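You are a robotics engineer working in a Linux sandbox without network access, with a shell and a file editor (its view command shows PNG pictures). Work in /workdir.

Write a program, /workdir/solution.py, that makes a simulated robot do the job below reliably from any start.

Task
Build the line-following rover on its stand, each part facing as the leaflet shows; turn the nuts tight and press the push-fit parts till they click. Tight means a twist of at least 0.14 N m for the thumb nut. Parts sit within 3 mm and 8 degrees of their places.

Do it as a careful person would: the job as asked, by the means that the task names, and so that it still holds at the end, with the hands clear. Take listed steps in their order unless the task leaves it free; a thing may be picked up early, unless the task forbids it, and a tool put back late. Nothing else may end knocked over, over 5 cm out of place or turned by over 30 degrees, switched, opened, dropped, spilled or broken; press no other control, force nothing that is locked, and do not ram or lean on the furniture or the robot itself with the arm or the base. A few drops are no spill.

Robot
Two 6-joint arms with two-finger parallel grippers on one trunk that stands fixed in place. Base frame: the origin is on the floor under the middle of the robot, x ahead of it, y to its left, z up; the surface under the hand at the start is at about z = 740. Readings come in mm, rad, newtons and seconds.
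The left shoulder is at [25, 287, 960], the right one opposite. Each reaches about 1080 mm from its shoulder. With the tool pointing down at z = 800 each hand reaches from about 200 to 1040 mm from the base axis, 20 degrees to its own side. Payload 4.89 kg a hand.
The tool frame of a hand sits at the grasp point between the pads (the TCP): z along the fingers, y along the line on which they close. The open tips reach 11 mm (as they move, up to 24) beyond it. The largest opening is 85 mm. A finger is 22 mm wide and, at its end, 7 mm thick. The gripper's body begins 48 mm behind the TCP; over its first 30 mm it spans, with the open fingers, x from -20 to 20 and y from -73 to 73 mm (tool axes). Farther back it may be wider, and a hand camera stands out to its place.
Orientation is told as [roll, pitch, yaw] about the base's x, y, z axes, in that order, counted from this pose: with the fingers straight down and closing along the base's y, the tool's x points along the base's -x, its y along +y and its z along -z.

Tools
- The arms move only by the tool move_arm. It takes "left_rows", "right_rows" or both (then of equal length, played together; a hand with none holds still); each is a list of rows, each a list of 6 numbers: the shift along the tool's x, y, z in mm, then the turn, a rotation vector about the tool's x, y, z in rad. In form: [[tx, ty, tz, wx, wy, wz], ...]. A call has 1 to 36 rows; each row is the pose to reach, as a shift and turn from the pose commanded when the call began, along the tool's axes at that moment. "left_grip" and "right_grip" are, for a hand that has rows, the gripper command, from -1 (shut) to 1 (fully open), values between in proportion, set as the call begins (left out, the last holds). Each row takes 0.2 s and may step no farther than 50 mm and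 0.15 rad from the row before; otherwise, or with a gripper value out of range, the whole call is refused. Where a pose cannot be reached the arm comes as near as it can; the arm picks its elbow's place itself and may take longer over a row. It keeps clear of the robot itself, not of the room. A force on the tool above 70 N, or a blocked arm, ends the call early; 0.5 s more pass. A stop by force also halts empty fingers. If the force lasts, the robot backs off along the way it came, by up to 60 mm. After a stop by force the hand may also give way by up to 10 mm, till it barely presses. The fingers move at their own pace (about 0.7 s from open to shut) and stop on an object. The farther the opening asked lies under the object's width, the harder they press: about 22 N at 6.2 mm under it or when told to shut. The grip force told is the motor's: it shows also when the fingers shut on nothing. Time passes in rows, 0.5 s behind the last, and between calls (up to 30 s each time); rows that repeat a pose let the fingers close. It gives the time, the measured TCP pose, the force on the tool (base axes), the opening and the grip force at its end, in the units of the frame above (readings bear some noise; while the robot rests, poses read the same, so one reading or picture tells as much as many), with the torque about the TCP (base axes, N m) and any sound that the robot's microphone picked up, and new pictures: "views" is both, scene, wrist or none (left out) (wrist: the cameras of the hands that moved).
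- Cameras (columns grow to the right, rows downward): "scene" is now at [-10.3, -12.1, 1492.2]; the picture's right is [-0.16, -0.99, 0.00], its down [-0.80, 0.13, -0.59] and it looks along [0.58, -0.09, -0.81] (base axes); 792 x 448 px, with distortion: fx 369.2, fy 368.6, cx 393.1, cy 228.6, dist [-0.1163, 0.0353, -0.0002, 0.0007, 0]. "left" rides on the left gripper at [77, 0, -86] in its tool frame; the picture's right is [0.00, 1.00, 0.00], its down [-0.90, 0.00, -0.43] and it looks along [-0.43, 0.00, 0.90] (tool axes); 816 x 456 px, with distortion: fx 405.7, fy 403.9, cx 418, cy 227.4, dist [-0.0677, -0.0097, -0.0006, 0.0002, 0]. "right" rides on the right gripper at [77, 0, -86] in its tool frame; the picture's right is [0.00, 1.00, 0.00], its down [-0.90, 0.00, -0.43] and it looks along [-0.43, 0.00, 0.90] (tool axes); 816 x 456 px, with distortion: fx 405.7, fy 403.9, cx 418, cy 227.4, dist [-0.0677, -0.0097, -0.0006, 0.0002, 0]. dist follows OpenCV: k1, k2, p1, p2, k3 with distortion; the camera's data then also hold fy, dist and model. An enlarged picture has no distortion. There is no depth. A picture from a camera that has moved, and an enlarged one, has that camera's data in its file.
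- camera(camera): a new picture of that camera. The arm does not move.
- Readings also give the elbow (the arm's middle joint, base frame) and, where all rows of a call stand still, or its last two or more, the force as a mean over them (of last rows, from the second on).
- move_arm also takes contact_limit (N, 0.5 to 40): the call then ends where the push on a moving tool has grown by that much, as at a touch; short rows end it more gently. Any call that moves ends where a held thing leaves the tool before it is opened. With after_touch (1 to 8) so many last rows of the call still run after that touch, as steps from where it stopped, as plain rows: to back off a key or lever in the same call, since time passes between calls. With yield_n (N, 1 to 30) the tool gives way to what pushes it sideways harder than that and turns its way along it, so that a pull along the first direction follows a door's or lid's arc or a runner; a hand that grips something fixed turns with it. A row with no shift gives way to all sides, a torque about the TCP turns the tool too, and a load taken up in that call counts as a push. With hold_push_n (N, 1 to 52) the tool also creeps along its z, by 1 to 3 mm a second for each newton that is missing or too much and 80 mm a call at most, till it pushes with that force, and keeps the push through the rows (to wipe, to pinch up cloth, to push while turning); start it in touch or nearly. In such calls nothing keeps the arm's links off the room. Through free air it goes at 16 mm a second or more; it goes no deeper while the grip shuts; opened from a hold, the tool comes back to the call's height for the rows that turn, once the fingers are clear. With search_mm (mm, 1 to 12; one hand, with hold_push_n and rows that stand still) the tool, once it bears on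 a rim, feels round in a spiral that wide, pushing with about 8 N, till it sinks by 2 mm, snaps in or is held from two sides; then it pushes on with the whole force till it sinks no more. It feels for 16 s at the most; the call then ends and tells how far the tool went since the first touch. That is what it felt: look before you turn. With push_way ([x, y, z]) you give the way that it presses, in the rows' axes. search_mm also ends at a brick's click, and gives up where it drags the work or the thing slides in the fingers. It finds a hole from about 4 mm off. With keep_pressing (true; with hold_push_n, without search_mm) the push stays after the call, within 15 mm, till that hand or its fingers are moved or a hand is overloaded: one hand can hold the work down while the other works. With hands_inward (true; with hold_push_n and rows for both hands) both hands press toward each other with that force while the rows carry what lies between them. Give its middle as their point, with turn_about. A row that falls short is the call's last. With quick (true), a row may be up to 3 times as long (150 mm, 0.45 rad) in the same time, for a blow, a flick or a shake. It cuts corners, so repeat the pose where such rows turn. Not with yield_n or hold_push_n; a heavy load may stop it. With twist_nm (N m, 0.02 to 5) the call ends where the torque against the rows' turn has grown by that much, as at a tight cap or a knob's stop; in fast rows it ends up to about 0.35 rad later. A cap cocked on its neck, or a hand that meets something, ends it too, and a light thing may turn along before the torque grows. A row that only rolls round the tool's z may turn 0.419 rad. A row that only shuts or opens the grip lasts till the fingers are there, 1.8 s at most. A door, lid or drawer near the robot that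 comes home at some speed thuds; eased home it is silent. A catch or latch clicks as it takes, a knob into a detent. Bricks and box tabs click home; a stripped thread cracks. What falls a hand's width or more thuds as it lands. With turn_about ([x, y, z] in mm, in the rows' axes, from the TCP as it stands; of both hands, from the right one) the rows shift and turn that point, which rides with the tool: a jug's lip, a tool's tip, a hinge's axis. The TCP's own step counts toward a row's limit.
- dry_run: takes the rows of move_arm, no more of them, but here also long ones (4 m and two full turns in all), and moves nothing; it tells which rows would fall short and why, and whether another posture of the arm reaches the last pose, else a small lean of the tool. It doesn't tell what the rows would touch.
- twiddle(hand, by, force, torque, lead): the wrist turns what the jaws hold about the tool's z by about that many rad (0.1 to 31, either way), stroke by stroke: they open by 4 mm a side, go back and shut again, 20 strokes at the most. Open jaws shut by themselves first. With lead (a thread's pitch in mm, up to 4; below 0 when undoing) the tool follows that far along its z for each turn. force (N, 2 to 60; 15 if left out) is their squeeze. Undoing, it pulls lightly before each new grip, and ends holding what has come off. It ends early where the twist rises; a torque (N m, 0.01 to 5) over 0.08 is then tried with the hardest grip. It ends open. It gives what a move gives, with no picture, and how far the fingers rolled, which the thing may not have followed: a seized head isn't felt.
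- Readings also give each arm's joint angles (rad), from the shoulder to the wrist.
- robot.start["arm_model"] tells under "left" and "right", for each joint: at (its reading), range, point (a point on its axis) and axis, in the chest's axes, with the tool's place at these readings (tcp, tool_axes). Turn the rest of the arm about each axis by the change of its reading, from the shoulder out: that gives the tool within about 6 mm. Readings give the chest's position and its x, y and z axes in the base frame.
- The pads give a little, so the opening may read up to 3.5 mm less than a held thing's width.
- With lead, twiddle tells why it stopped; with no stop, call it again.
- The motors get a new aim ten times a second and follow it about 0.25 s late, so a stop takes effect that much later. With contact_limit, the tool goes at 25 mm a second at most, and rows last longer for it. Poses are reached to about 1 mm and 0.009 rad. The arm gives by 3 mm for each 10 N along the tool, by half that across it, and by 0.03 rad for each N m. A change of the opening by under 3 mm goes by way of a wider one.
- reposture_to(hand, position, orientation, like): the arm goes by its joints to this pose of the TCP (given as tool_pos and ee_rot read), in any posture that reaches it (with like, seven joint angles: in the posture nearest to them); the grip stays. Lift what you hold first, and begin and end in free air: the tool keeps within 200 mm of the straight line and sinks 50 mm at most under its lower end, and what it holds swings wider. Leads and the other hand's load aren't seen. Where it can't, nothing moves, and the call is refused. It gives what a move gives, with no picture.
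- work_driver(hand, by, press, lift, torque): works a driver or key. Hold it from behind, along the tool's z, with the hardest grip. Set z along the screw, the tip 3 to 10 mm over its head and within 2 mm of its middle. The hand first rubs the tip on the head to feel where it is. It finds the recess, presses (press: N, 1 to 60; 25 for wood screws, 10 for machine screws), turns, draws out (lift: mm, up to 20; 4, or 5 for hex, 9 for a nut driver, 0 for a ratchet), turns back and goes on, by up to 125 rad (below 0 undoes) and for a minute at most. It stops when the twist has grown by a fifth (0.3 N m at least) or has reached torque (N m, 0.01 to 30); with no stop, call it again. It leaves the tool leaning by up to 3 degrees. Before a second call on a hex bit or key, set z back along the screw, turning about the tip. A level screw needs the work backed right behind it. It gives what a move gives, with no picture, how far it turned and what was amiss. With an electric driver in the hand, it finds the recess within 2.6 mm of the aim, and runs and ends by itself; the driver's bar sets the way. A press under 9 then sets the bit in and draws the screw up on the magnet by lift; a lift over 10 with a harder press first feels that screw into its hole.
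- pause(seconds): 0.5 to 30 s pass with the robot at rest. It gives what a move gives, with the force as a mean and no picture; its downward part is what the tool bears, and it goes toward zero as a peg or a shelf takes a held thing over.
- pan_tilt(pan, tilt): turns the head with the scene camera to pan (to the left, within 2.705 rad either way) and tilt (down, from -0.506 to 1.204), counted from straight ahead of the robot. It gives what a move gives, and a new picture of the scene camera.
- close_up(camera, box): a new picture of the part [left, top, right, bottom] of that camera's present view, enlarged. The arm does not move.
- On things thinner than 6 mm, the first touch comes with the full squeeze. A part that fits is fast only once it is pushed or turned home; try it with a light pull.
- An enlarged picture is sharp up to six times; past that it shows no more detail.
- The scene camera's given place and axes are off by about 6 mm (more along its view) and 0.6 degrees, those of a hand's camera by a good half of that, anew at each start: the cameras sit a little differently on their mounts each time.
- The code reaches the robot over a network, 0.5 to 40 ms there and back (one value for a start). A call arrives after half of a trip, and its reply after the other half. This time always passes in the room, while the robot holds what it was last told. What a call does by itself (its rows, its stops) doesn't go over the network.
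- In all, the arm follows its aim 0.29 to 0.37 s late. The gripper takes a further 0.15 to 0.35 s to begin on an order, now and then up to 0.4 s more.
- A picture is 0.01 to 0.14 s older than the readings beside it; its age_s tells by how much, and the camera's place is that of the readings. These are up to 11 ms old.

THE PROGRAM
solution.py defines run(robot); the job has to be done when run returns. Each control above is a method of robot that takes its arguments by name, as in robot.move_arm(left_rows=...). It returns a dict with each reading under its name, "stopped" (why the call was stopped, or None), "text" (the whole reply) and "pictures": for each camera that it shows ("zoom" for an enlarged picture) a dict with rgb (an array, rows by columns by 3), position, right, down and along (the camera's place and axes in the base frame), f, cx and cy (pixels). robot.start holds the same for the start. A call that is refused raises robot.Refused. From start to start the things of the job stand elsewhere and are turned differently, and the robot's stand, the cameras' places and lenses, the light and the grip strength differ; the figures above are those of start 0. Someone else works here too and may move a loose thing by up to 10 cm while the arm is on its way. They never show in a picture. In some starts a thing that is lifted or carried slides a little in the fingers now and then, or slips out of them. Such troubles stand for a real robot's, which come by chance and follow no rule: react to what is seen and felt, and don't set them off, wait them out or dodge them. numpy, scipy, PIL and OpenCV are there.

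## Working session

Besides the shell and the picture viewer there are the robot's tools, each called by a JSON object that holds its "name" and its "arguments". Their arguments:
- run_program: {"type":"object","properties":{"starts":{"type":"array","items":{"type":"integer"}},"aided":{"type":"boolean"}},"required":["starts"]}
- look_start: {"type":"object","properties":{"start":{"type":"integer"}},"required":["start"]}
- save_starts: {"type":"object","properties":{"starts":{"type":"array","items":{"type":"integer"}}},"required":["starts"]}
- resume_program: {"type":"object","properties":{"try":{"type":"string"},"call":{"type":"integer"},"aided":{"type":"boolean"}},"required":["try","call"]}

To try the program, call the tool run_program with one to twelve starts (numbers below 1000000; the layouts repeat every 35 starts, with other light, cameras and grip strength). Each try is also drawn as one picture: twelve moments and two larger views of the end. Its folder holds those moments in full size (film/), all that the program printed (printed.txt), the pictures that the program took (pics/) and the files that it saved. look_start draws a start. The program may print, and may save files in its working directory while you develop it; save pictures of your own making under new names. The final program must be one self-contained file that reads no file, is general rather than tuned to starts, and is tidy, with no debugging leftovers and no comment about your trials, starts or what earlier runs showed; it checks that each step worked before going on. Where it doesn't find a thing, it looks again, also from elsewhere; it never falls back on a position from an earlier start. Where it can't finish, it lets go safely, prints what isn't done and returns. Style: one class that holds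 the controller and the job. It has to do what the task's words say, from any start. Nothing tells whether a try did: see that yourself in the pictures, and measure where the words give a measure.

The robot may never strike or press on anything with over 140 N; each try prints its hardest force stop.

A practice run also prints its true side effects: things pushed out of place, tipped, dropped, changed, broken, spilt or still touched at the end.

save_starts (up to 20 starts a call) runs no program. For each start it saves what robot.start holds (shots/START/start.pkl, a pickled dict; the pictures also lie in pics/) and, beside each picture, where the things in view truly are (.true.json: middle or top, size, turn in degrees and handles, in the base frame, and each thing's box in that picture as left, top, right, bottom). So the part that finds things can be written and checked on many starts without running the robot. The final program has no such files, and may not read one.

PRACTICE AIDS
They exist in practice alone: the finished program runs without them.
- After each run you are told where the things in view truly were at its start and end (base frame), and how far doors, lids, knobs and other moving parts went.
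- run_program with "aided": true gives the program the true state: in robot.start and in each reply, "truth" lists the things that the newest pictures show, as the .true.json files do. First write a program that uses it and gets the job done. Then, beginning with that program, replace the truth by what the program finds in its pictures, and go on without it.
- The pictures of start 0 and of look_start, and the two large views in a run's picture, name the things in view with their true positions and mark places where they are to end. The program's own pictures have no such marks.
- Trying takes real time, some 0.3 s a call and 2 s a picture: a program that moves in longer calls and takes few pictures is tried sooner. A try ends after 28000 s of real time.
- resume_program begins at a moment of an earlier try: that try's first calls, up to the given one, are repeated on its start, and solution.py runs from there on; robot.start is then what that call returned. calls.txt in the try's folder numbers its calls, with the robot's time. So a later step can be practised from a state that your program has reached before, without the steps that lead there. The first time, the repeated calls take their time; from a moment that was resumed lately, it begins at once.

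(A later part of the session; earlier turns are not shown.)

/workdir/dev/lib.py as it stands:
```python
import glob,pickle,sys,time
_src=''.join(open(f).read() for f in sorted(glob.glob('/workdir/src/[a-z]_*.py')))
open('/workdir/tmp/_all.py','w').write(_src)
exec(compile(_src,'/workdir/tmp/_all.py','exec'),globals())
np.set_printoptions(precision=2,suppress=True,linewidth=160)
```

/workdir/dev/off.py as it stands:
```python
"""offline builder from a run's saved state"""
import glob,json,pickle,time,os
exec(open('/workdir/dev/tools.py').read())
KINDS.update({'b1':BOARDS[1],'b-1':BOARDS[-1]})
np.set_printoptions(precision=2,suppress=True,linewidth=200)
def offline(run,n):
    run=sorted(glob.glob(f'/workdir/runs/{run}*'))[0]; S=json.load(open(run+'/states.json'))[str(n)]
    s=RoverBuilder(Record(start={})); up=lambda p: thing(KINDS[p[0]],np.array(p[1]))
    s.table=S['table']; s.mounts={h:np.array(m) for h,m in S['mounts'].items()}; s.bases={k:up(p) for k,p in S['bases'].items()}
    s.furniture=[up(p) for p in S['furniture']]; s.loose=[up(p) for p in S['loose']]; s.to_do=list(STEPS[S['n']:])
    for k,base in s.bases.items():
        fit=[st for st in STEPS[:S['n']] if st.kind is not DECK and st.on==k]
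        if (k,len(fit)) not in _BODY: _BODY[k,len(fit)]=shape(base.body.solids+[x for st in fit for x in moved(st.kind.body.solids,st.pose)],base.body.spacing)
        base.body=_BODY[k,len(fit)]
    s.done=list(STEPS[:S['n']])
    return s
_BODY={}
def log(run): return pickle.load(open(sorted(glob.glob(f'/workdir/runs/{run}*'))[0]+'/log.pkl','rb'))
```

View /workdir/tmp/m.png

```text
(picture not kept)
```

```bash
cd /workdir; cat src/e_vision.py | sed -n 1,420p
```

```text
# ---------------------------------------------------------------- pictures

# For each colour: the ends of its line in the plane of ln(red / green) and ln(blue / green), the width of that line,
# and the least and most brightness, with the surroundings at 1.
TINTS = {'red': ((0.45, -0.03), (1.6, -0.25), 0.19, 0.1, 3),
         'blue': ((-0.2, 0.36), (-1.2, 1.2), 0.19, 0.1, 3),
         'green': ((-0.42, -0.25), (-1.6, -0.75), 0.18, 0.1, 3),
         'purple': ((0.15, 0.33), (0.8, 1.3), 0.16, 0.1, 3),
         'orange': ((0.44, -0.3), (0.75, -1.0), 0.13, 0.25, 3),
         'amber': ((0.44, -0.7), (0.55, -2.3), 0.17, 0.2, 3),
         'yellow': ((0.16, -0.8), (0.28, -2.8), 0.15, 0.15, 3),
         'teal': ((-0.17, 0.05), (-0.7, 0.2), 0.1, 0.1, 0.72),
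         'white': ((-0.05, 0.03), (0.14, -0.22), 0.09, 0.55, 3),
         'black': ((-0.05, 0.02), (0.12, -0.2), 0.2, 0, 0.52),
         'metal': ((-0.15, 0.1), (0.2, -0.35), 0.1, 0.2, 3),
         'brass': ((0, -0.2), (0.25, -0.9), 0.15, 0.2, 3),
         'wood': ((0.14, -0.26), (0.36, -0.62), 0.06, 0.4, 1.6),
         'table': ((-0.02, 0), (-0.25, 0.14), 0.055, 0.5, 1.3)}
GROUNDS = [COLOUR['wood'], COLOUR['table']]
LEVEL = 150.0  # the usual brightness of the surroundings
GLARE = 0.12   # by how much an overexposed channel is taken to be brighter than it reads


def likeness(rgb):
    """For each pixel and colour, from 0 to 1, how well a surface of that colour would explain it."""
    tint = np.log((rgb[..., [0, 2]] + 6) / (rgb[..., 1:2] + 6))
    brightness = rgb @ np.array([0.33, 0.47, 0.2]) / LEVEL
    result = np.ones(rgb.shape[:-1] + (len(COLOURS),), np.float32)
    for name, (start, end, width, least, most) in TINTS.items():
        line, offset = np.subtract(end, start), tint - start
        aside = offset - np.clip(offset @ line / (line @ line), 0, 1)[..., None] * line
        inside = np.clip((brightness - least) / 0.12 + 1, 0, 1) * np.clip((most - brightness) / 0.12 + 1, 0, 1)
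        result[..., COLOUR[name]] = np.exp(-0.5 * ((aside ** 2).sum(-1) / width ** 2) ** 1.5) * inside
    return result


def evidence_table():
    """For each of 64^3 pixel values and each colour: from -1 (surely not that) to 1 (that, and no background)."""
    levels = np.arange(64) * 4 + 1.5
    like = likeness(np.stack(np.meshgrid(levels, levels, levels, indexing='ij'), -1).reshape(-1, 3))
    ground = np.repeat(like[:, GROUNDS].max(1, keepdims=True), len(COLOURS), 1)
    ground[:, GROUNDS] = like[:, GROUNDS[::-1]]
    for shiny in ('white', 'brass'):
        like[:, COLOUR[shiny]] = np.maximum(like[:, COLOUR[shiny]], 0.8 * like[:, GROUNDS].max(1))
    table = like * (1 - ground) - (1 - like) * (1 + ground) / 2
    table[:, COLOUR['any']] = 0
    return table


EVIDENCE = evidence_table()


def balance(rgb):
    """The gains that take a picture's colour cast out, so that table and boards look as usual."""
    pixels = rgb[::12, ::12].reshape(-1, 3)
    brightness = pixels.mean(1)
    pixels = pixels[brightness > 0.6 * np.percentile(brightness, 75)]
    gain = np.clip(LEVEL / np.median(pixels.mean(1)), 0.75, 1.6)
    shifts = np.linspace(-0.16, 0.16, 9)
    casts = np.array([[red, 0, blue] for red in shifts for blue in shifts])
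    like = likeness(pixels[::4] * gain * np.exp(casts)[:, None])
    merit = like[..., GROUNDS].max(-1).mean(1) - 3 * (casts ** 2).sum(1)
    weight = np.exp((merit - merit.max()) / 0.02)
    return (gain * np.exp(weight @ casts / weight.sum())).astype(np.float32)


def make_view(picture, camera, screens=()):
    """A picture without distortion, its camera's pose, and the (body, pose) pairs that may hide things in it."""
    raw = cv2.GaussianBlur(picture['rgb'].astype(np.float32), (0, 0), 0.7)
    even = raw * balance(raw)
    rgb = even * (1 + GLARE * np.clip((raw - 243) / 12, 0, 1))
    return Record(rgb=(rgb / np.maximum(rgb.max(2, keepdims=True) / 255, 1)).astype(np.uint8),
                  lab=cv2.cvtColor(np.minimum(even / 300, 1), cv2.COLOR_RGB2Lab), camera=camera, eye=camera[:3, 3],
                  focal=picture['f'], centre=np.array([picture['cx'], picture['cy']]) - 0.5,
                  size=np.array(rgb.shape[1::-1]), screens=list(screens), earlier=None)


def screened(view, things, without=None):
    """The same view with more things that may hide something in it, and without a body that is looked for."""
    screens = [pair for pair in view.screens if pair[0] is not without] + [(t.body, t.pose) for t in things]
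    return Record(**{**vars(view), 'screens': screens})


def project(view, points):
    local = apply(inverse(view.camera), points)
    return local[..., :2] / np.maximum(local[..., 2:], 1) * view.focal + view.centre


def rays(view, pixels):
    flat = (np.asarray(pixels, float) - view.centre) / view.focal
    return unit(np.concatenate([flat, np.ones_like(flat[..., :1])], -1)) @ view.camera[:3, :3].T


def seen(view, points):
    """Which points are in the picture with nothing known before them."""
    pixels = project(view, points)
    clear = ((pixels > 3) & (pixels < view.size - 4)).all(1)
    far = np.linalg.norm(points - view.eye, axis=1)
    for body, place in view.screens:
        depth = cast(body, apply(inverse(place), view.eye), unit(points - view.eye) @ place[:3, :3])
        clear &= depth.min(0) > far - 1
    return clear


def sample(image, pixels):
    return cv2.remap(image, pixels.astype(np.float32), None, cv2.INTER_LINEAR, borderMode=cv2.BORDER_REPLICATE)


def codes(rgb):
    """Each pixel's row in the table of evidence."""
    level = (rgb // 4).astype(np.int32)
    return (level[..., 0] * 64 + level[..., 1]) * 64 + level[..., 2]


# ---------------------------------------------------------------- fitting shapes to pictures

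AREA_WORTH = 1 / 6
FAINT, FOUND, LIKELY, CERTAIN = 0.1, 0.2, 0.35, 0.5  # shares of evidence, from barely seen to beyond doubt


def surface(body, eye):
    """An even scatter of the body's points that face the eye, their colours, and the area that each stands for."""
    middle = (body.low + body.high) / 2
    axes = between(Z, middle - eye)
    span = (body.corners - middle) @ axes[:, :2]
    step = max(0.7 * body.spacing, np.sqrt(np.prod(np.ptp(span, axis=0)) / 700))
    lines = [np.arange(low, high, step) for low, high in zip(1.08 * span.min(0), 1.08 * span.max(0))]
    along = unit(middle + np.stack(np.meshgrid(*lines), -1).reshape(-1, 2) @ axes[:, :2].T - eye)
    depth = cast(body, eye, along)
    met = np.isfinite(depth.min(0))
    return eye + along[met] * depth.min(0)[met, None], body.colour[depth.argmin(0)[met]], step ** 2


def edges_near(view, body, place, reach):
    """Looks across the body's outline, by `reach` either way, for the three likeliest edges at each point."""
    line = outline(body, apply(inverse(place), view.eye))
    points, out = apply(place, line.points), line.out @ place[:3, :3].T
    keep = seen(view, points) & seen(view, points + out * min(reach, 2))
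    if keep.sum() < 4:
        return None
    points, out, inner, outer = points[keep], out[keep], line.inner[keep], line.outer[keep]
    tangents = body.edges[line.index[keep], 3:6] @ place[:3, :3].T
    pixels = project(view, points)
    ahead = project(view, points + tangents) - pixels
    scale = view.focal / np.median((points - view.eye) @ view.camera[:3, 2])
    along = unit(ahead)
    normal = along[:, ::-1] * (1, -1)
    normal *= np.sign(((project(view, points + out) - pixels) * normal).sum(1, keepdims=True) + 1e-9)
    step = max(0.5, reach * scale / 24)
    lag = max(1, round(1 / step))
    offsets = step * np.arange(-(count := int(max(reach * scale, 2) / step) + 4 * lag), count + 1)
    grid = pixels[:, None] + offsets[:, None] * normal[:, None]
    lab = sum(sample(view.lab, grid + shift * along[:, None]) for shift in (-1.5, 0, 1.5)) / 3 * (1, 1.5, 1.5)
    slope = np.linalg.norm(lab[:, 2 * lag:] - lab[:, :-2 * lag], axis=2)[:, 2 * lag:-2 * lag]
    code = codes(sample(view.rgb, grid))
    ours = EVIDENCE[code, inner[:, None]] - EVIDENCE[code, outer[:, None]]
    change = (ours[:, :-6 * lag] - ours[:, 6 * lag:]) / 2
    worth = slope / (slope + 5) * np.clip(0.75 + change, 0.15, 1.25)
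    before, peak, after = slope[:, :-2], slope[:, 1:-1], slope[:, 2:]
    worth = worth[:, 1:-1] * (peak >= before) * (peak > after)
    found = offsets[3 * lag + 1:-3 * lag - 1] + step * np.clip(
        0.5 * (before - after) / np.minimum(before - 2 * peak + after, -1e-6), -0.5, 0.5)
    best = np.argsort(-worth, axis=1)[:, :3]
    pull = np.stack([((project(view, points + axis * 0.01) - pixels) * normal).sum(1) for axis in (X, Y, Z)], 1)
    length = np.minimum(np.linalg.norm(ahead, axis=1) / scale, 1) * body.spacing * np.where(line.crease[keep], 0.2, 1)
    return Record(points=points, pull=pull * 100 / scale, length=length, grain=1 / scale,
                  found=np.take_along_axis(found, best, 1) / scale, worth=np.take_along_axis(worth, best, 1))


def stiffness(shift, angle, axes=np.eye(3)):
    """How firmly a pose is believed, from the spread of its place and of its angles along some axes."""
    spread = np.r_[np.broadcast_to(shift, 3), np.broadcast_to(angle, 3)]
    both = np.kron(np.eye(2), axes)
    return both @ np.diag(spread ** -2.0) @ both.T


LOOSELY = stiffness(6, 0.25)


def twist_between(a, b):
    return np.r_[b[:3, 3] - a[:3, 3], turn_vector(b[:3, :3] @ a[:3, :3].T)]


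def refine(body, place, views, reaches, belief=LOOSELY):
    """Moves a pose until the body's outline lies on edges of the views. Gives the pose and its stiffness."""
    start, firmness = place, belief
    for reach in reaches:
        parts = [e for e in (edges_near(view, body, place, reach) for view in views) if e]
        if not parts:
            break
        points, pull, length, found, worth = (np.concatenate([getattr(e, name) for e in parts])
                                              for name in ('points', 'pull', 'length', 'found', 'worth'))
        noise = np.concatenate([np.full(len(e.points), np.hypot(0.12, 0.4 * e.grain)) for e in parts])[:, None]
        lever = np.c_[pull, np.cross(points - place[:3, 3], pull)]
        step, back = np.zeros(6), twist_between(place, start)
        for width in reach * np.array([0.7, 0.6, 0.5, 0.4, 0.3, 0.25, 0.2, 0.2]):
            near = worth * np.exp(-0.5 * (found - (lever @ step)[:, None]) ** 2 / (width ** 2 + noise ** 2))
            share = near / (near.sum(1, keepdims=True) + 0.25) * length[:, None] / 8 / noise ** 2
            firmness = belief + lever.T @ (lever * share.sum(1, keepdims=True))
            step = np.linalg.solve(firmness, lever.T @ (share * found).sum(1) + belief @ back)
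        place = pose(place[:3, 3] + step[:3], turn(step[3:]) @ place[:3, :3])
    return place, firmness


def rate(body, place, views, slack=0.35):
    """How well the views bear out a pose: the sum of the evidence, the most it could be, and its share of that."""
    on_edges = on_faces = length = extent = 0.0
    for view in views:
        edges = edges_near(view, body, place, 3 * slack)
        if not edges:
            continue
        near = np.exp(-0.5 * edges.found ** 2 / (slack ** 2 + edges.grain ** 2))
        on_edges += (2 * np.minimum(edges.worth * near, 0.8).max(1) - 0.6) @ edges.length
        length += edges.length.sum()
        points, colours, area = surface(body, apply(inverse(place), view.eye))
        points = apply(place, points)
        pixels, shown = sample(view.rgb, project(view, points)[None])[0], seen(view, points)
        on_faces += EVIDENCE[codes(pixels), colours][shown].sum() * area * AREA_WORTH
        extent += shown.sum() * area * AREA_WORTH
    total, amount = on_edges + on_faces, length + extent
    share = min(total / max(amount, 1), 1.5 * on_edges / max(length, 1))
    return Record(pose=place, total=total, amount=amount, share=share)


def fitted(body, place, views, reaches, belief=LOOSELY, slack=0.35):
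    """A pose refined and rated."""
    return rate(body, refine(body, place, views, reaches, belief)[0], views, slack)


def refine_widely(body, place, views, stride, belief):
    """The best fit that is reached from a pose, or from a stride beside it on the level."""
    guesses = [shifted(place, stride * np.array([x, y, 0])) for x, y in itertools.product((-1, 0, 1), repeat=2)]
    reaches = stride * np.array([1, 0.5, 0.25, 0.15])
    fits = [fitted(body, guess, views, reaches, belief, stride / 14) for guess in guesses]
    return max(fits, key=lambda fit: fit.total)


def patch(view, centre, radius, grain):
    """The view around a point, square to the line of sight: maps of edges in six directions, then of each colour."""
    axes = between(Z, centre - view.eye)
    line = np.arange(-(half := int(radius / grain)), half + 1) * grain
    points = centre + np.stack(np.meshgrid(line, line), -1) @ axes[:, :2].T
    shown = seen(view, points[::3, ::3].reshape(-1, 3) - axes[:, 2] * radius / 2).reshape((2 * half) // 3 + 1, -1)
    shown = cv2.resize(shown.astype(np.float32), points.shape[:2])
    pixels = project(view, points)
    blur = max(0.4 * grain * view.focal / np.linalg.norm(centre - view.eye), 0.3)
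    lab, rgb = (sample(cv2.GaussianBlur(image, (0, 0), blur), pixels) for image in (view.lab, view.rgb))
    right, down = (cv2.Sobel(lab, cv2.CV_32F, *way) / 4 for way in ((1, 0), (0, 1)))
    maps = []
    for angle in np.arange(6) * np.pi / 6:
        c, s = np.float32(np.cos(angle)), np.float32(np.sin(angle))
        edge = np.linalg.norm(c * right + s * down, axis=2) - np.linalg.norm(c * down - s * right, axis=2) - 1.5
        edge = np.maximum(edge, 0)
        maps.append(2 * cv2.GaussianBlur(cv2.dilate(edge / (edge + 5), np.ones((2, 2))), (0, 0), 0.8) - 0.6)
    maps = np.concatenate([maps, np.moveaxis(EVIDENCE[codes(rgb)], 2, 0)]) * shown
    return Record(maps=maps.astype(np.float32), axes=axes, eye=view.eye, half=half)


def match(body, place, area, shifts, grain):
    """The evidence in a patch for the body at a pose, with each of these shifts."""
    eye = apply(inverse(place), area.eye)
    line, (points, colours, weight) = outline(body, eye), surface(body, eye)
    axes = place[:3, :3].T @ area.axes
    out, tangents = line.out @ axes, body.edges[line.index, 3:6] @ axes
    layers = np.r_[np.round(np.arctan2(out[:, 1], out[:, 0]) * 6 / np.pi).astype(int) % 6, 6 + colours]
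    weights = np.r_[np.hypot(tangents[:, 0], tangents[:, 1]) * body.spacing * np.where(line.crease, 0.2, 1),
                    np.full(len(points), weight * AREA_WORTH)].astype(np.float32)
    local = (np.r_[line.points, points] - eye) @ axes
    moves = np.round(shifts @ area.axes[:, :2] / grain).astype(int)
    first, size = moves.min(0), np.ptp(moves, axis=0) + 1
    corner = np.round(local[:, :2] / local[:, 2:] * np.linalg.norm(eye) / grain).astype(int) + area.half + first
    corner = np.clip(corner, 0, 2 * area.half + 1 - size)
    windows = np.lib.stride_tricks.sliding_window_view(area.maps, size[::-1], (1, 2))
    scores = np.tensordot(weights, windows[layers, corner[:, 1], corner[:, 0]], 1)
    return scores[moves[:, 1] - first[1], moves[:, 0] - first[0]]


def resting_turns(part, yaws=None):
    """The ways in which a part may be turned when it lies on something level."""
    turns = []
    for up in part.rests:
        upright = part.spin is not None and abs(up[part.spin]) > 0.9
        for yaw in [0] if upright else np.arange(0, 2 * np.pi - 0.01, np.pi / 12) if yaws is None else yaws:
            axes = pose(axes=turn(Z * yaw) @ between(up, Z))
            if all(difference(part, axes, other)[1] > 0.01 for other in turns[-24:] if len(part.flips) > 1):
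                turns.append(axes)
    return [t[:3, :3] for t in turns]


def search(part, near, views, reach, floors, turns, tilts=0, keep=6):
    """The likeliest poses of a part that lies within reach of a point, on a floor at one of these heights.

    Little shows of a round part that stands on end, so the best such pose is always among them.
    """
    body = part.body
    size = size_of(body)
    grain = max(0.55 * body.spacing, reach / 28)
    centre = np.r_[near[:2], np.mean(floors) + min(size / 2, lowest(body, turns[0]))]
    areas = [patch(view, centre, 1.15 * (size + reach) + np.ptp(floors) + 0.5 * size, grain) for view in views]
    line = np.arange(-reach, reach + 0.01, grain)
    grid = np.stack(np.meshgrid(line, line, np.array(floors, float) - centre[2]), -1).reshape(-1, 3)
    grid = grid[np.hypot(grid[:, 0], grid[:, 1]) <= reach]

    def best_place(axes):
        shifts = grid + Z * lowest(body, axes)
        scores = sum(match(body, pose(centre, axes), area, shifts, grain) for area in areas)
        return Record(total=scores.max(), pose=pose(centre + shifts[scores.argmax()], axes))

    found = distinct(part, [best_place(axes) for axes in turns], 0.3)
    for _ in range(tilts):
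        leans = [turn(Z * k * np.pi / 3) @ X * 0.3 for k in range(6)]
        found += [best_place(turn(lean) @ guess.pose[:3, :3]) for guess in found[:4] for lean in leans]
        found = distinct(part, found, 0.25)
    return [guess.pose for guess in distinct(part, found, 0.5)[:keep] + [best_place(turns[0])] * (part.spin == 2)]


def distinct(part, guesses, angle, most=12):
    """The best guesses, without those that are nearly the same as a better one."""
    kept = []
    for guess in sorted(guesses, key=lambda g: -g.total):
        if len(kept) < most and all((difference(part, guess.pose, k.pose) > np.array([8, angle])).any() for k in kept):
            kept.append(guess)
    return kept


def settle(part, guesses, views, reaches=(4, 2, 1)):
    """Refines and rates guesses; gives the distinct ones, best first."""
    return distinct(part, [fitted(part.body, guess, views, reaches) for guess in guesses], 0.5)


def by_its_hole(place, views):
    """A wheel's pose, turned round if its hub's hole is on the other side. None if no view shows a face well."""
    view = max(views, key=lambda view: abs(unit(view.eye - place[:3, 3]) @ place[:3, 1]))
    facing = unit(view.eye - place[:3, 3]) @ place[:3, 1]
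    place = place if facing > 0 else place @ HALF_TURN['z']
    ring = np.array([turn(Y * k * np.pi / 6) @ X for k in range(12)])
    points = apply(place, np.array([0.8, 1.6, 4.9])[:, None, None] * ring + 11 * Y)
    if abs(facing) < 0.55 or not seen(view, points[2]).all():
        return None
    light = sample(view.rgb, project(view, points))[..., :2].mean(2)
    return place if np.percentile(light[:2], 30) < 0.68 * np.median(light[2]) else place @ HALF_TURN['z']


def covered(view, solids_at):
    """The pixels that some (solid, pose) pairs take up."""
    mask = np.zeros(view.size[::-1], np.uint8)
    signs = np.array(list(itertools.product((1, -1), repeat=3)))
    for solid, place in solids_at:
        corners = project(view, apply(place, solid.centre + signs * (solid.half + 1.5)))
        cv2.fillConvexPoly(mask, cv2.convexHull(np.clip(corners, -5000, 5000).astype(np.int32)), 1)
    return mask > 0


def novelty(view):
    """From 0 to 1, how unlike each pixel is to all those near it in the earlier view from about the same place."""
    pixels, near = np.stack(np.meshgrid(*map(np.arange, view.size)), -1), np.ones((7, 7))
    earlier = sample(view.earlier.lab.astype(np.float32), project(view.earlier, view.eye + 350 * rays(view, pixels)))
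    excess = np.maximum(view.lab - cv2.dilate(earlier, near), cv2.erode(earlier, near) - view.lab)
    return np.clip(np.linalg.norm(np.maximum(excess, 0), axis=2) / 8 - 0.4, 0, 1)


def hints(view, part, known):
    """Where a picture has the part's colour, or for a shiny part news or contrast, that no known thing accounts for."""
    def pixels_of(test):
        return covered(view, [(solid, t.pose) for t in known for solid in t.body.solids if test(solid)])

    evidence = EVIDENCE[codes(view.rgb), part.colour]
    heat = np.maximum(evidence, 0)
    if part not in SHINY:
        heat[pixels_of(lambda solid: solid.colour in (part.colour, COLOUR['white']))] = 0
    elif view.earlier:
        heat = novelty(view) * (evidence > -0.6) * ~pixels_of(lambda solid: solid.colour == part.colour)
    else:
        heat[pixels_of(lambda solid: COLOURS[solid.colour] in (COLOURS[part.colour], 'white', 'metal', 'any'))] = 0
        lab = np.clip(view.lab * 2 + (0, 128, 128), 0, 255).astype(np.uint8)
        contrast = np.linalg.norm(lab.astype(np.float32) - cv2.medianBlur(lab, int(view.focal / 16) * 2 + 1), axis=2)
        contrast[pixels_of(lambda solid: solid.colour != COLOUR['wood'] or solid.half.max() < 60)] = 0
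        heat = np.maximum(heat / 2, np.clip(contrast / 30 - 0.15, 0, 1) * (evidence > -0.45))
    shown = ~covered(view, [(solid, place) for body, place in view.screens for solid in body.solids])
    return np.dstack([heat * shown, shown]).astype(np.float32)


def spots(part, views, known, levels, most):
    """The places on some levels, each a grid of points 6 mm apart, where the views agree best that the part may be."""
    images, found = [hints(view, part, known) for view in views], []
    for level in levels:
        grid = cv2.resize(level, None, fx=2.4, fy=2.4)
        total = sum(cv2.remap(image, project(view, grid).astype(np.float32), None, cv2.INTER_LINEAR)
                    for view, image in zip(views, images))
        heat = cv2.GaussianBlur(total[..., 0] / (total[..., 1] + 0.3), (0, 0), max(size_of(part.body) / 12, 1.6))
        long = 2 * int(size_of(part.body) / 2.5) + 15
        heat -= np.maximum(*[cv2.morphologyEx(heat, cv2.MORPH_OPEN, np.ones(size)) for size in ((1, long), (long, 1))])
        peaks = (heat == cv2.dilate(heat, np.ones((9, 9)))) & (heat > 0.04)
        found += zip(heat[peaks], grid[peaks])
    kept = []
    for _, place in sorted(found, key=lambda pair: -pair[0]):
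        if all(np.hypot(*(place - other)[:2]) > 0.7 * size_of(part.body) for other in kept):
            kept.append(place)
    return kept[:most]


def between_boards(view, height):
    """The point on a level where the view is most like a gap between the two wooden boards."""
    grid = np.stack(np.meshgrid(np.arange(300, 1100, 10.0), np.arange(-900, 901, 10.0), height), -1)[:, :, 0]
    wood = cv2.blur(EVIDENCE[codes(sample(view.rgb, project(view, grid))), COLOUR['wood']], (22, 26))
    merit = np.roll(wood, 24, 0) + np.roll(wood, -24, 0) - wood / 2
    return grid[np.unravel_index(merit.argmax(), merit.shape)]


def best_views(views, point, radius, count=3):
    """The views that show all round a point from nearest."""
    ring = point + radius * np.array([(0, 0, 0), X, -X, Y, -Y, Z])
    shown = [(seen(view, ring).mean(), view) for view in views]
    shown.sort(key=lambda pair: np.linalg.norm(pair[1].eye - point) / (pair[0] + 0.01))
    return [view for share, view in shown[:count] if share > 0.3]


def hand_eye(views, fits):
```

```bash
cd /workdir; cat tmp/r8.py; echo ------; cat dev/sv.py; echo ------; cat dev/tools.py; echo -----; sed -n 1,60p dev/tail_log.py; nproc; ls shots | wc -l; ls runs/*/log.pkl | wc -l
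```

```text
exec(open('/workdir/dev/off.py').read())
for run in sys.argv[1:]:
    L=log(run); s=RoverBuilder(Record(start={})); s.mounts=L['mounts']; s.table=L['table']; th=things_from(L)
    s.bases={'chassis':th[0]}; s.furniture=[t for t in th[1:] if t.kind is LEAFLET]
    true=[]
    for e in L['log']:
        for n in e.get('notes',[]):
            if n[0]=='locate' and n[4]: true.append(thing(KINDS[n[1]],n[2]))
    V=[view_from(e,L['mounts']) for e in L['log'][:30] if e['radius']==400]; t0=time.process_time()
    s.park=s.calibrate=lambda h:None; s.find_stand=lambda:None; s.sweep=lambda h:[v for v in V if v.hand==h]
    s.survey()
    new=[(t.kind.name,t.pose[:3,3].round().tolist(),round(float(t.share),2)) for t in s.loose if not any(o.kind is t.kind and gap(o.pose,t.pose)[0]<6 for o in true)]
    print(run,round(time.process_time()-t0),'s','missing',{x.kind.name:s.missing(x.kind) for x in STEPS if s.missing(x.kind)},'unmatched',new,'weak',[(t.kind.name,round(float(t.share),2)) for t in s.loose if t.share<0.4],'rest',any(t.kind is DECK_REST for t in s.furniture),flush=True)
------
"""offline survey check against truth"""
exec(open('/workdir/dev/off.py').read()); exec(open('/workdir/dev/truth.py').read())
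RUNS={0:'016_start0',2:'016_start2',**{n:f'019_start{n}' for n in range(3,11)},**{n:f'020_start{n}' for n in [1]+list(range(11,20))}}
def rundir(n): return '/workdir/runs/'+RUNS[n]
def slog(n): return pickle.load(open(rundir(n)+'/log.pkl','rb'))
def compare(n,things):
    T=[t for t in truth(n).values()]; out=[]
    for name,P in things:
        if name in('chassis','stand','board','leaflet','deck rest'): continue
        key={'red motor':'motor','blue motor':'motor','deck':'deck','thumb nut':'nut','sonar':'sonar'}.get(name,name)
        c=[t for t in T if key in t['name']]
        b=KINDS[name].body; mid=apply(P,(b.low+b.high)/2)
        if c:
            t=min(c,key=lambda t:np.linalg.norm(mid-t['centre'])); d=np.linalg.norm(mid-t['centre'])
            if d>6: out.append(f"{name}@{mid.round()} d={d:.0f}")
    return out
def builder(n):
    """a builder with chassis and furniture found, and the sweep's views"""
    L=slog(n); s=RoverBuilder(Record(start={})); s.mounts=L['mounts']; s.table=L['table']; th=things_from(L)
    s.bases={'chassis':th[0]}; s.furniture=[t for t in th[1:] if t.kind in (LEAFLET,STAND,*BOARDS.values())]
    s.old=[t for t in th[1:] if all(t is not f for f in s.furniture)]
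    return s,[view_from(e,L['mounts']) for e in L['log'][:30] if e['radius']==400]
------
exec(open('/workdir/dev/lib.py').read())
def undist(pic):
    if 'dist' not in pic: return pic
    K=np.array([[pic['f'],0,pic['cx']],[0,pic['fy'],pic['cy']],[0,0,1]]); N=K.copy(); N[1,1]=K[0,0]
    return {**pic,'rgb':cv2.undistort(pic['rgb'],K,np.array(pic['dist'],float),None,N)}
def cam_of(pic):
    R=np.array([pic['right'],pic['down'],pic['along']],float).T; u,_,vt=np.linalg.svd(R); return pose(pic['position'],u@vt)
def paint(view,things,sc=1):
    im=cv2.resize(np.clip(view.rgb[:,:,::-1],0,255).astype(np.uint8),None,fx=sc,fy=sc,interpolation=cv2.INTER_CUBIC)
    for body,T in things:
        o=outline(body,apply(inverse(T),view.eye)); P=apply(T,o.points); ok=seen(view,P)
        for (u,v),cr in zip(((project(view,P)+0.5)*sc-0.5)[ok],o.crease[ok]): cv2.circle(im,(int(u*16),int(v*16)),14,(0,255,0) if cr else (255,0,255),-1,cv2.LINE_AA,4)
    return im
def crop(view,things,centre,r,size=300):
    im=paint(view,things,2); u,v=project(view,np.array(centre,float))*2; s=r*2*view.focal/np.linalg.norm(view.eye-centre)
    return cv2.warpAffine(im,np.array([[size/2/s,0,size/2-u*size/2/s],[0,size/2/s,size/2-v*size/2/s]]),(size,size),flags=cv2.INTER_AREA)
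def sheet(ims,cols,out='/workdir/tmp/m.png'):
    ims=list(ims); H=max(i.shape[0] for i in ims); W=max(i.shape[1] for i in ims)
    ims=[cv2.copyMakeBorder(i,0,H-i.shape[0],0,W-i.shape[1],0) for i in ims]
    while len(ims)%cols: ims.append(np.zeros_like(ims[0]))
    cv2.imwrite(out,np.vstack([np.hstack(ims[i:i+cols]) for i in range(0,len(ims),cols)]))
def brief(T): return f"{T[:3,3].round(1)} z{T[:3,2].round(2)} x{T[:3,0].round(2)}"
def crop(view,things,centre,r,size=300):
    u,v=project(view,np.array(centre,float)); s=r*view.focal/np.linalg.norm(view.eye-centre); k=size/2/s
    im=cv2.warpAffine(np.clip(view.rgb[:,:,::-1],0,255).astype(np.uint8),np.array([[k,0,size/2-u*k],[0,k,size/2-v*k]]),(size,size),flags=cv2.INTER_CUBIC)
    for body,T in things:
        o=outline(body,apply(inverse(T),view.eye)); P=apply(T,o.points); ok=seen(view,P)
        for (a,b),cr in zip(((project(view,P)-(u,v))*k+size/2)[ok],o.crease[ok]): cv2.circle(im,(int(a*16),int(b*16)),16,(0,255,0) if cr else (255,0,255),-1,cv2.LINE_AA,4)
    return im
KINDS={k.name:k for k in [RED_MOTOR,BLUE_MOTOR,WHEEL,CELL,SENSOR,SPACER,DECK,NUT,CONTROLLER,SONAR,MAST,CHASSIS,STAND,DECK_REST,LEAFLET,LEAFLET_FOOT,*KEEP_OUT]}
def view_from(e,mounts=None):
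    if e['pic']['rgb'].ndim<3: e={**e,'pic':{**e['pic'],'rgb':cv2.imdecode(e['pic']['rgb'],1)}}
    m=HAND_CAMERA if mounts is None else mounts[e['hand']]
    v=make_view(e['pic'],e['tool']@m,[(shape(fingers(e['width']),50),e['tool'])]); v.tool=e['tool']; v.hand=e['hand']; return v
def things_from(D):
    return [thing(KINDS.get(n) or BOARDS[1 if T[1,3]>D['things'][0][1][1,3] else -1],T) for n,T in D['things']]
-----
import pickle,time,traceback,os,json
_RESUME=None; _UNTIL=99; _SKIP=True; _LIMIT=5400; ATTEMPTS=12
np.set_printoptions(precision=2,suppress=True,linewidth=200)
_B=RoverBuilder; _LOG=[]; _T0=time.time(); _OUT=open('trace.txt','w'); _N=[0]; _CPU={}
def _say(*a): print(f'[{time.time()-_T0:4.0f}s c{_N[0]}]',*a,file=_OUT,flush=True)
def _brief(T): return f"{T[:3,3].round(1)} z{T[:3,2].round(2)} x{T[:3,0].round(2)}"
def _tw(a,b): return (twist_between(a,b)*[1,1,1,57.3,57.3,57.3]).round(2)
def _wrap(name,after=None,before=None):
    f=getattr(_B,name)
    def g(self,*a,**k):
        pre=before(self,*a,**k) if before else None
        t=time.process_time(); r=f(self,*a,**k); _CPU[name]=_CPU.get(name,0)+time.process_time()-t
        if after: after(self,r,pre,*a,**k)
        return r
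    setattr(_B,name,g)
def _extra(st): return [l for l in st['text'].split('\n') if not l.startswith(('left','right','chest','head','time','hardest','stops so far'))]
_wrap('picture',lambda s,r,p,*a: setattr(s,'_pic',{**r[0],'rgb':cv2.imencode('.jpg',r[0]['rgb'],[1,95,cv2.IMWRITE_JPEG_SAMPLING_FACTOR,cv2.IMWRITE_JPEG_SAMPLING_FACTOR_444])[1]}))
def _look(s,v,p,hand,point,radius,screens=()):
    v.n=len(_LOG); _LOG.append(dict(hand=hand,tool=v.tool,width=s.width(hand),pic=s._pic,point=np.array(point),radius=radius,call=_N[0],load=s.load and (s.load.kind.name,s.load.pose.copy()),step=len(STEPS)-len(s.to_do)))
_wrap('look',_look)
_CREEP=[None]; _TRUTH=[]
def _true(p,since=8):
    c=[t for n,t in _TRUTH[-400:] if n>_N[0]-since and 'centre' in t]
    if not c: return ''
    t=min(c[::-1],key=lambda t:np.linalg.norm(np.array(t['centre'])-p)); return f"TRUE {t['name']} d{(np.array(t['centre'])-p).round().astype(int)} tilt {t.get('tilt')}"
def _d(s,hand):
    g=getattr(s,'_goal',None); return (s.tool(hand)-g)[:3,3].round(1) if g is not None else s.tool(hand)[:3,3]
def _play(s,r,p,hand,poses,opening=None,**o):
    x=[('touch' if 'as was asked' in l else l[:130]) for l in _extra(s.state)]
    if _CREEP[0] is not None:
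        way=_CREEP[0][0]; _CREEP[0].append(f"{-_d(s,hand)@way:.1f}:{s.resistance(hand,way):.0f}"+(lambda a:'('+','.join(f'{v:.0f}' for v in a)+')' if np.linalg.norm(a)>1.5 else '')(s.force(hand)+way*s.resistance(hand,way))+''.join('!'+l.replace('heard: ','') for l in x))
    elif x: _say('   .',o,'d',_d(s,hand),'F',s.state[hand+'_wrist_force'],'w',s.width(hand),x)
def _adv0(s,hand,way,length,most): _CREEP[0]=[way]; return _d(s,hand)
def _adv(s,r,p,hand,way,length,most):
    _say('   adv',most,p,' '.join(_CREEP[0][1:]),_d(s,hand),'F',s.state[hand+'_wrist_force'],'w',s.width(hand)); _CREEP[0]=None
_wrap('advance',_adv,_adv0)
_wrap('play',_play)
_wrap('travel',lambda s,r,p,hand,goal,*a,**k: r or _say('  TRAVEL FAILED',hand,_brief(goal),'from',_brief(s.tool(hand))))
_wrap('go_and_look',lambda s,r,p,hand,pt,*a,**k: r or _say('  NO LOOK',hand,pt))
def _surv(s,r,p):
    _say('chassis',_brief(s.chassis),[(h,_tw(HAND_CAMERA,s.mounts[h])) for h in SIDE],'missing',{x.kind.name:s.missing(x.kind) for x in STEPS if s.missing(x.kind)>0},'weak',[(t.kind.name,round(t.share,2)) for t in s.loose if t.share<0.35]); s._survey=[(t.kind.name,t.pose.copy()) for t in s.known()]
_wrap('survey',_surv)
_wrap('find_parts'); _wrap('calibrate'); _wrap('find_furniture'); _wrap('sweep')
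def _loc(s,r,p,part):
    vs=getattr(part,'views',[]); f=rate(part.body,part.pose,vs)
    _say(' locate',part.kind.name,r,_brief(part.pose),'moved',np.round(difference(part.kind,p,part.pose),2),'views',[v.n for v in vs],'share',round(f.share,2),_true(part.pose[:3,3]))
    _LOG[-1].setdefault('notes',[]).append(('locate',part.kind.name,part.pose.copy(),[v.n for v in vs],r))
_wrap('locate',_loc,lambda s,part: part.pose.copy())
_wrap('hunt',lambda s,r,p,part,near: _say(' HUNT',part.name,near,'missing',s.missing(part),[(_brief(t.pose),round(t.share,2),_true(t.pose[:3,3],60)) for t in s.loose if t.kind is part and all(t is not u for u in p)]),lambda s,*a: list(s.loose))
_wrap('follow_up',lambda s,r,p,part,views,area,likely,enough: _say('  follow',len(views),'views',views and (views[0].n,views[-1].n),'doubtful',[(t.pose[:3,3].round(),round(t.share,2)) for t in r],'missing',s.missing(part)))
_wrap('places_for',lambda s,r,p,part,*a: s.done and _say('  places',[x.round().astype(int).tolist() for x in r[:5]]))
_wrap('fill_album',lambda s,r,p: _say(' album',len(s.album),s.album[0].n))
_wrap('draw',None,lambda s,hand,way: (lambda d: np.linalg.norm(d)>2 and _say('  DRAWN ASIDE',d))((s.tool(hand)-s._took)[:3,3]))
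_wrap('lift'); _wrap('identify')
def _plan(name):
    def f(s,r,p,part,*a,**k):
        if not r: return _say(' '+name,'NONE')
        t=r.place@r.grip.tool; g=r.goal@r.grip.tool
        _say(' '+name,'AWKWARD' if name=='RELAY' and a[-1] else '',r.hand,'w',r.grip.width,'open',r.opening,'cost',round(r.grip.cost,1),'take z',t[:3,2].round(2),'goal',_brief(g),'spare',round(posture(r.hand,t).spare))
    return f
2
20
111
```

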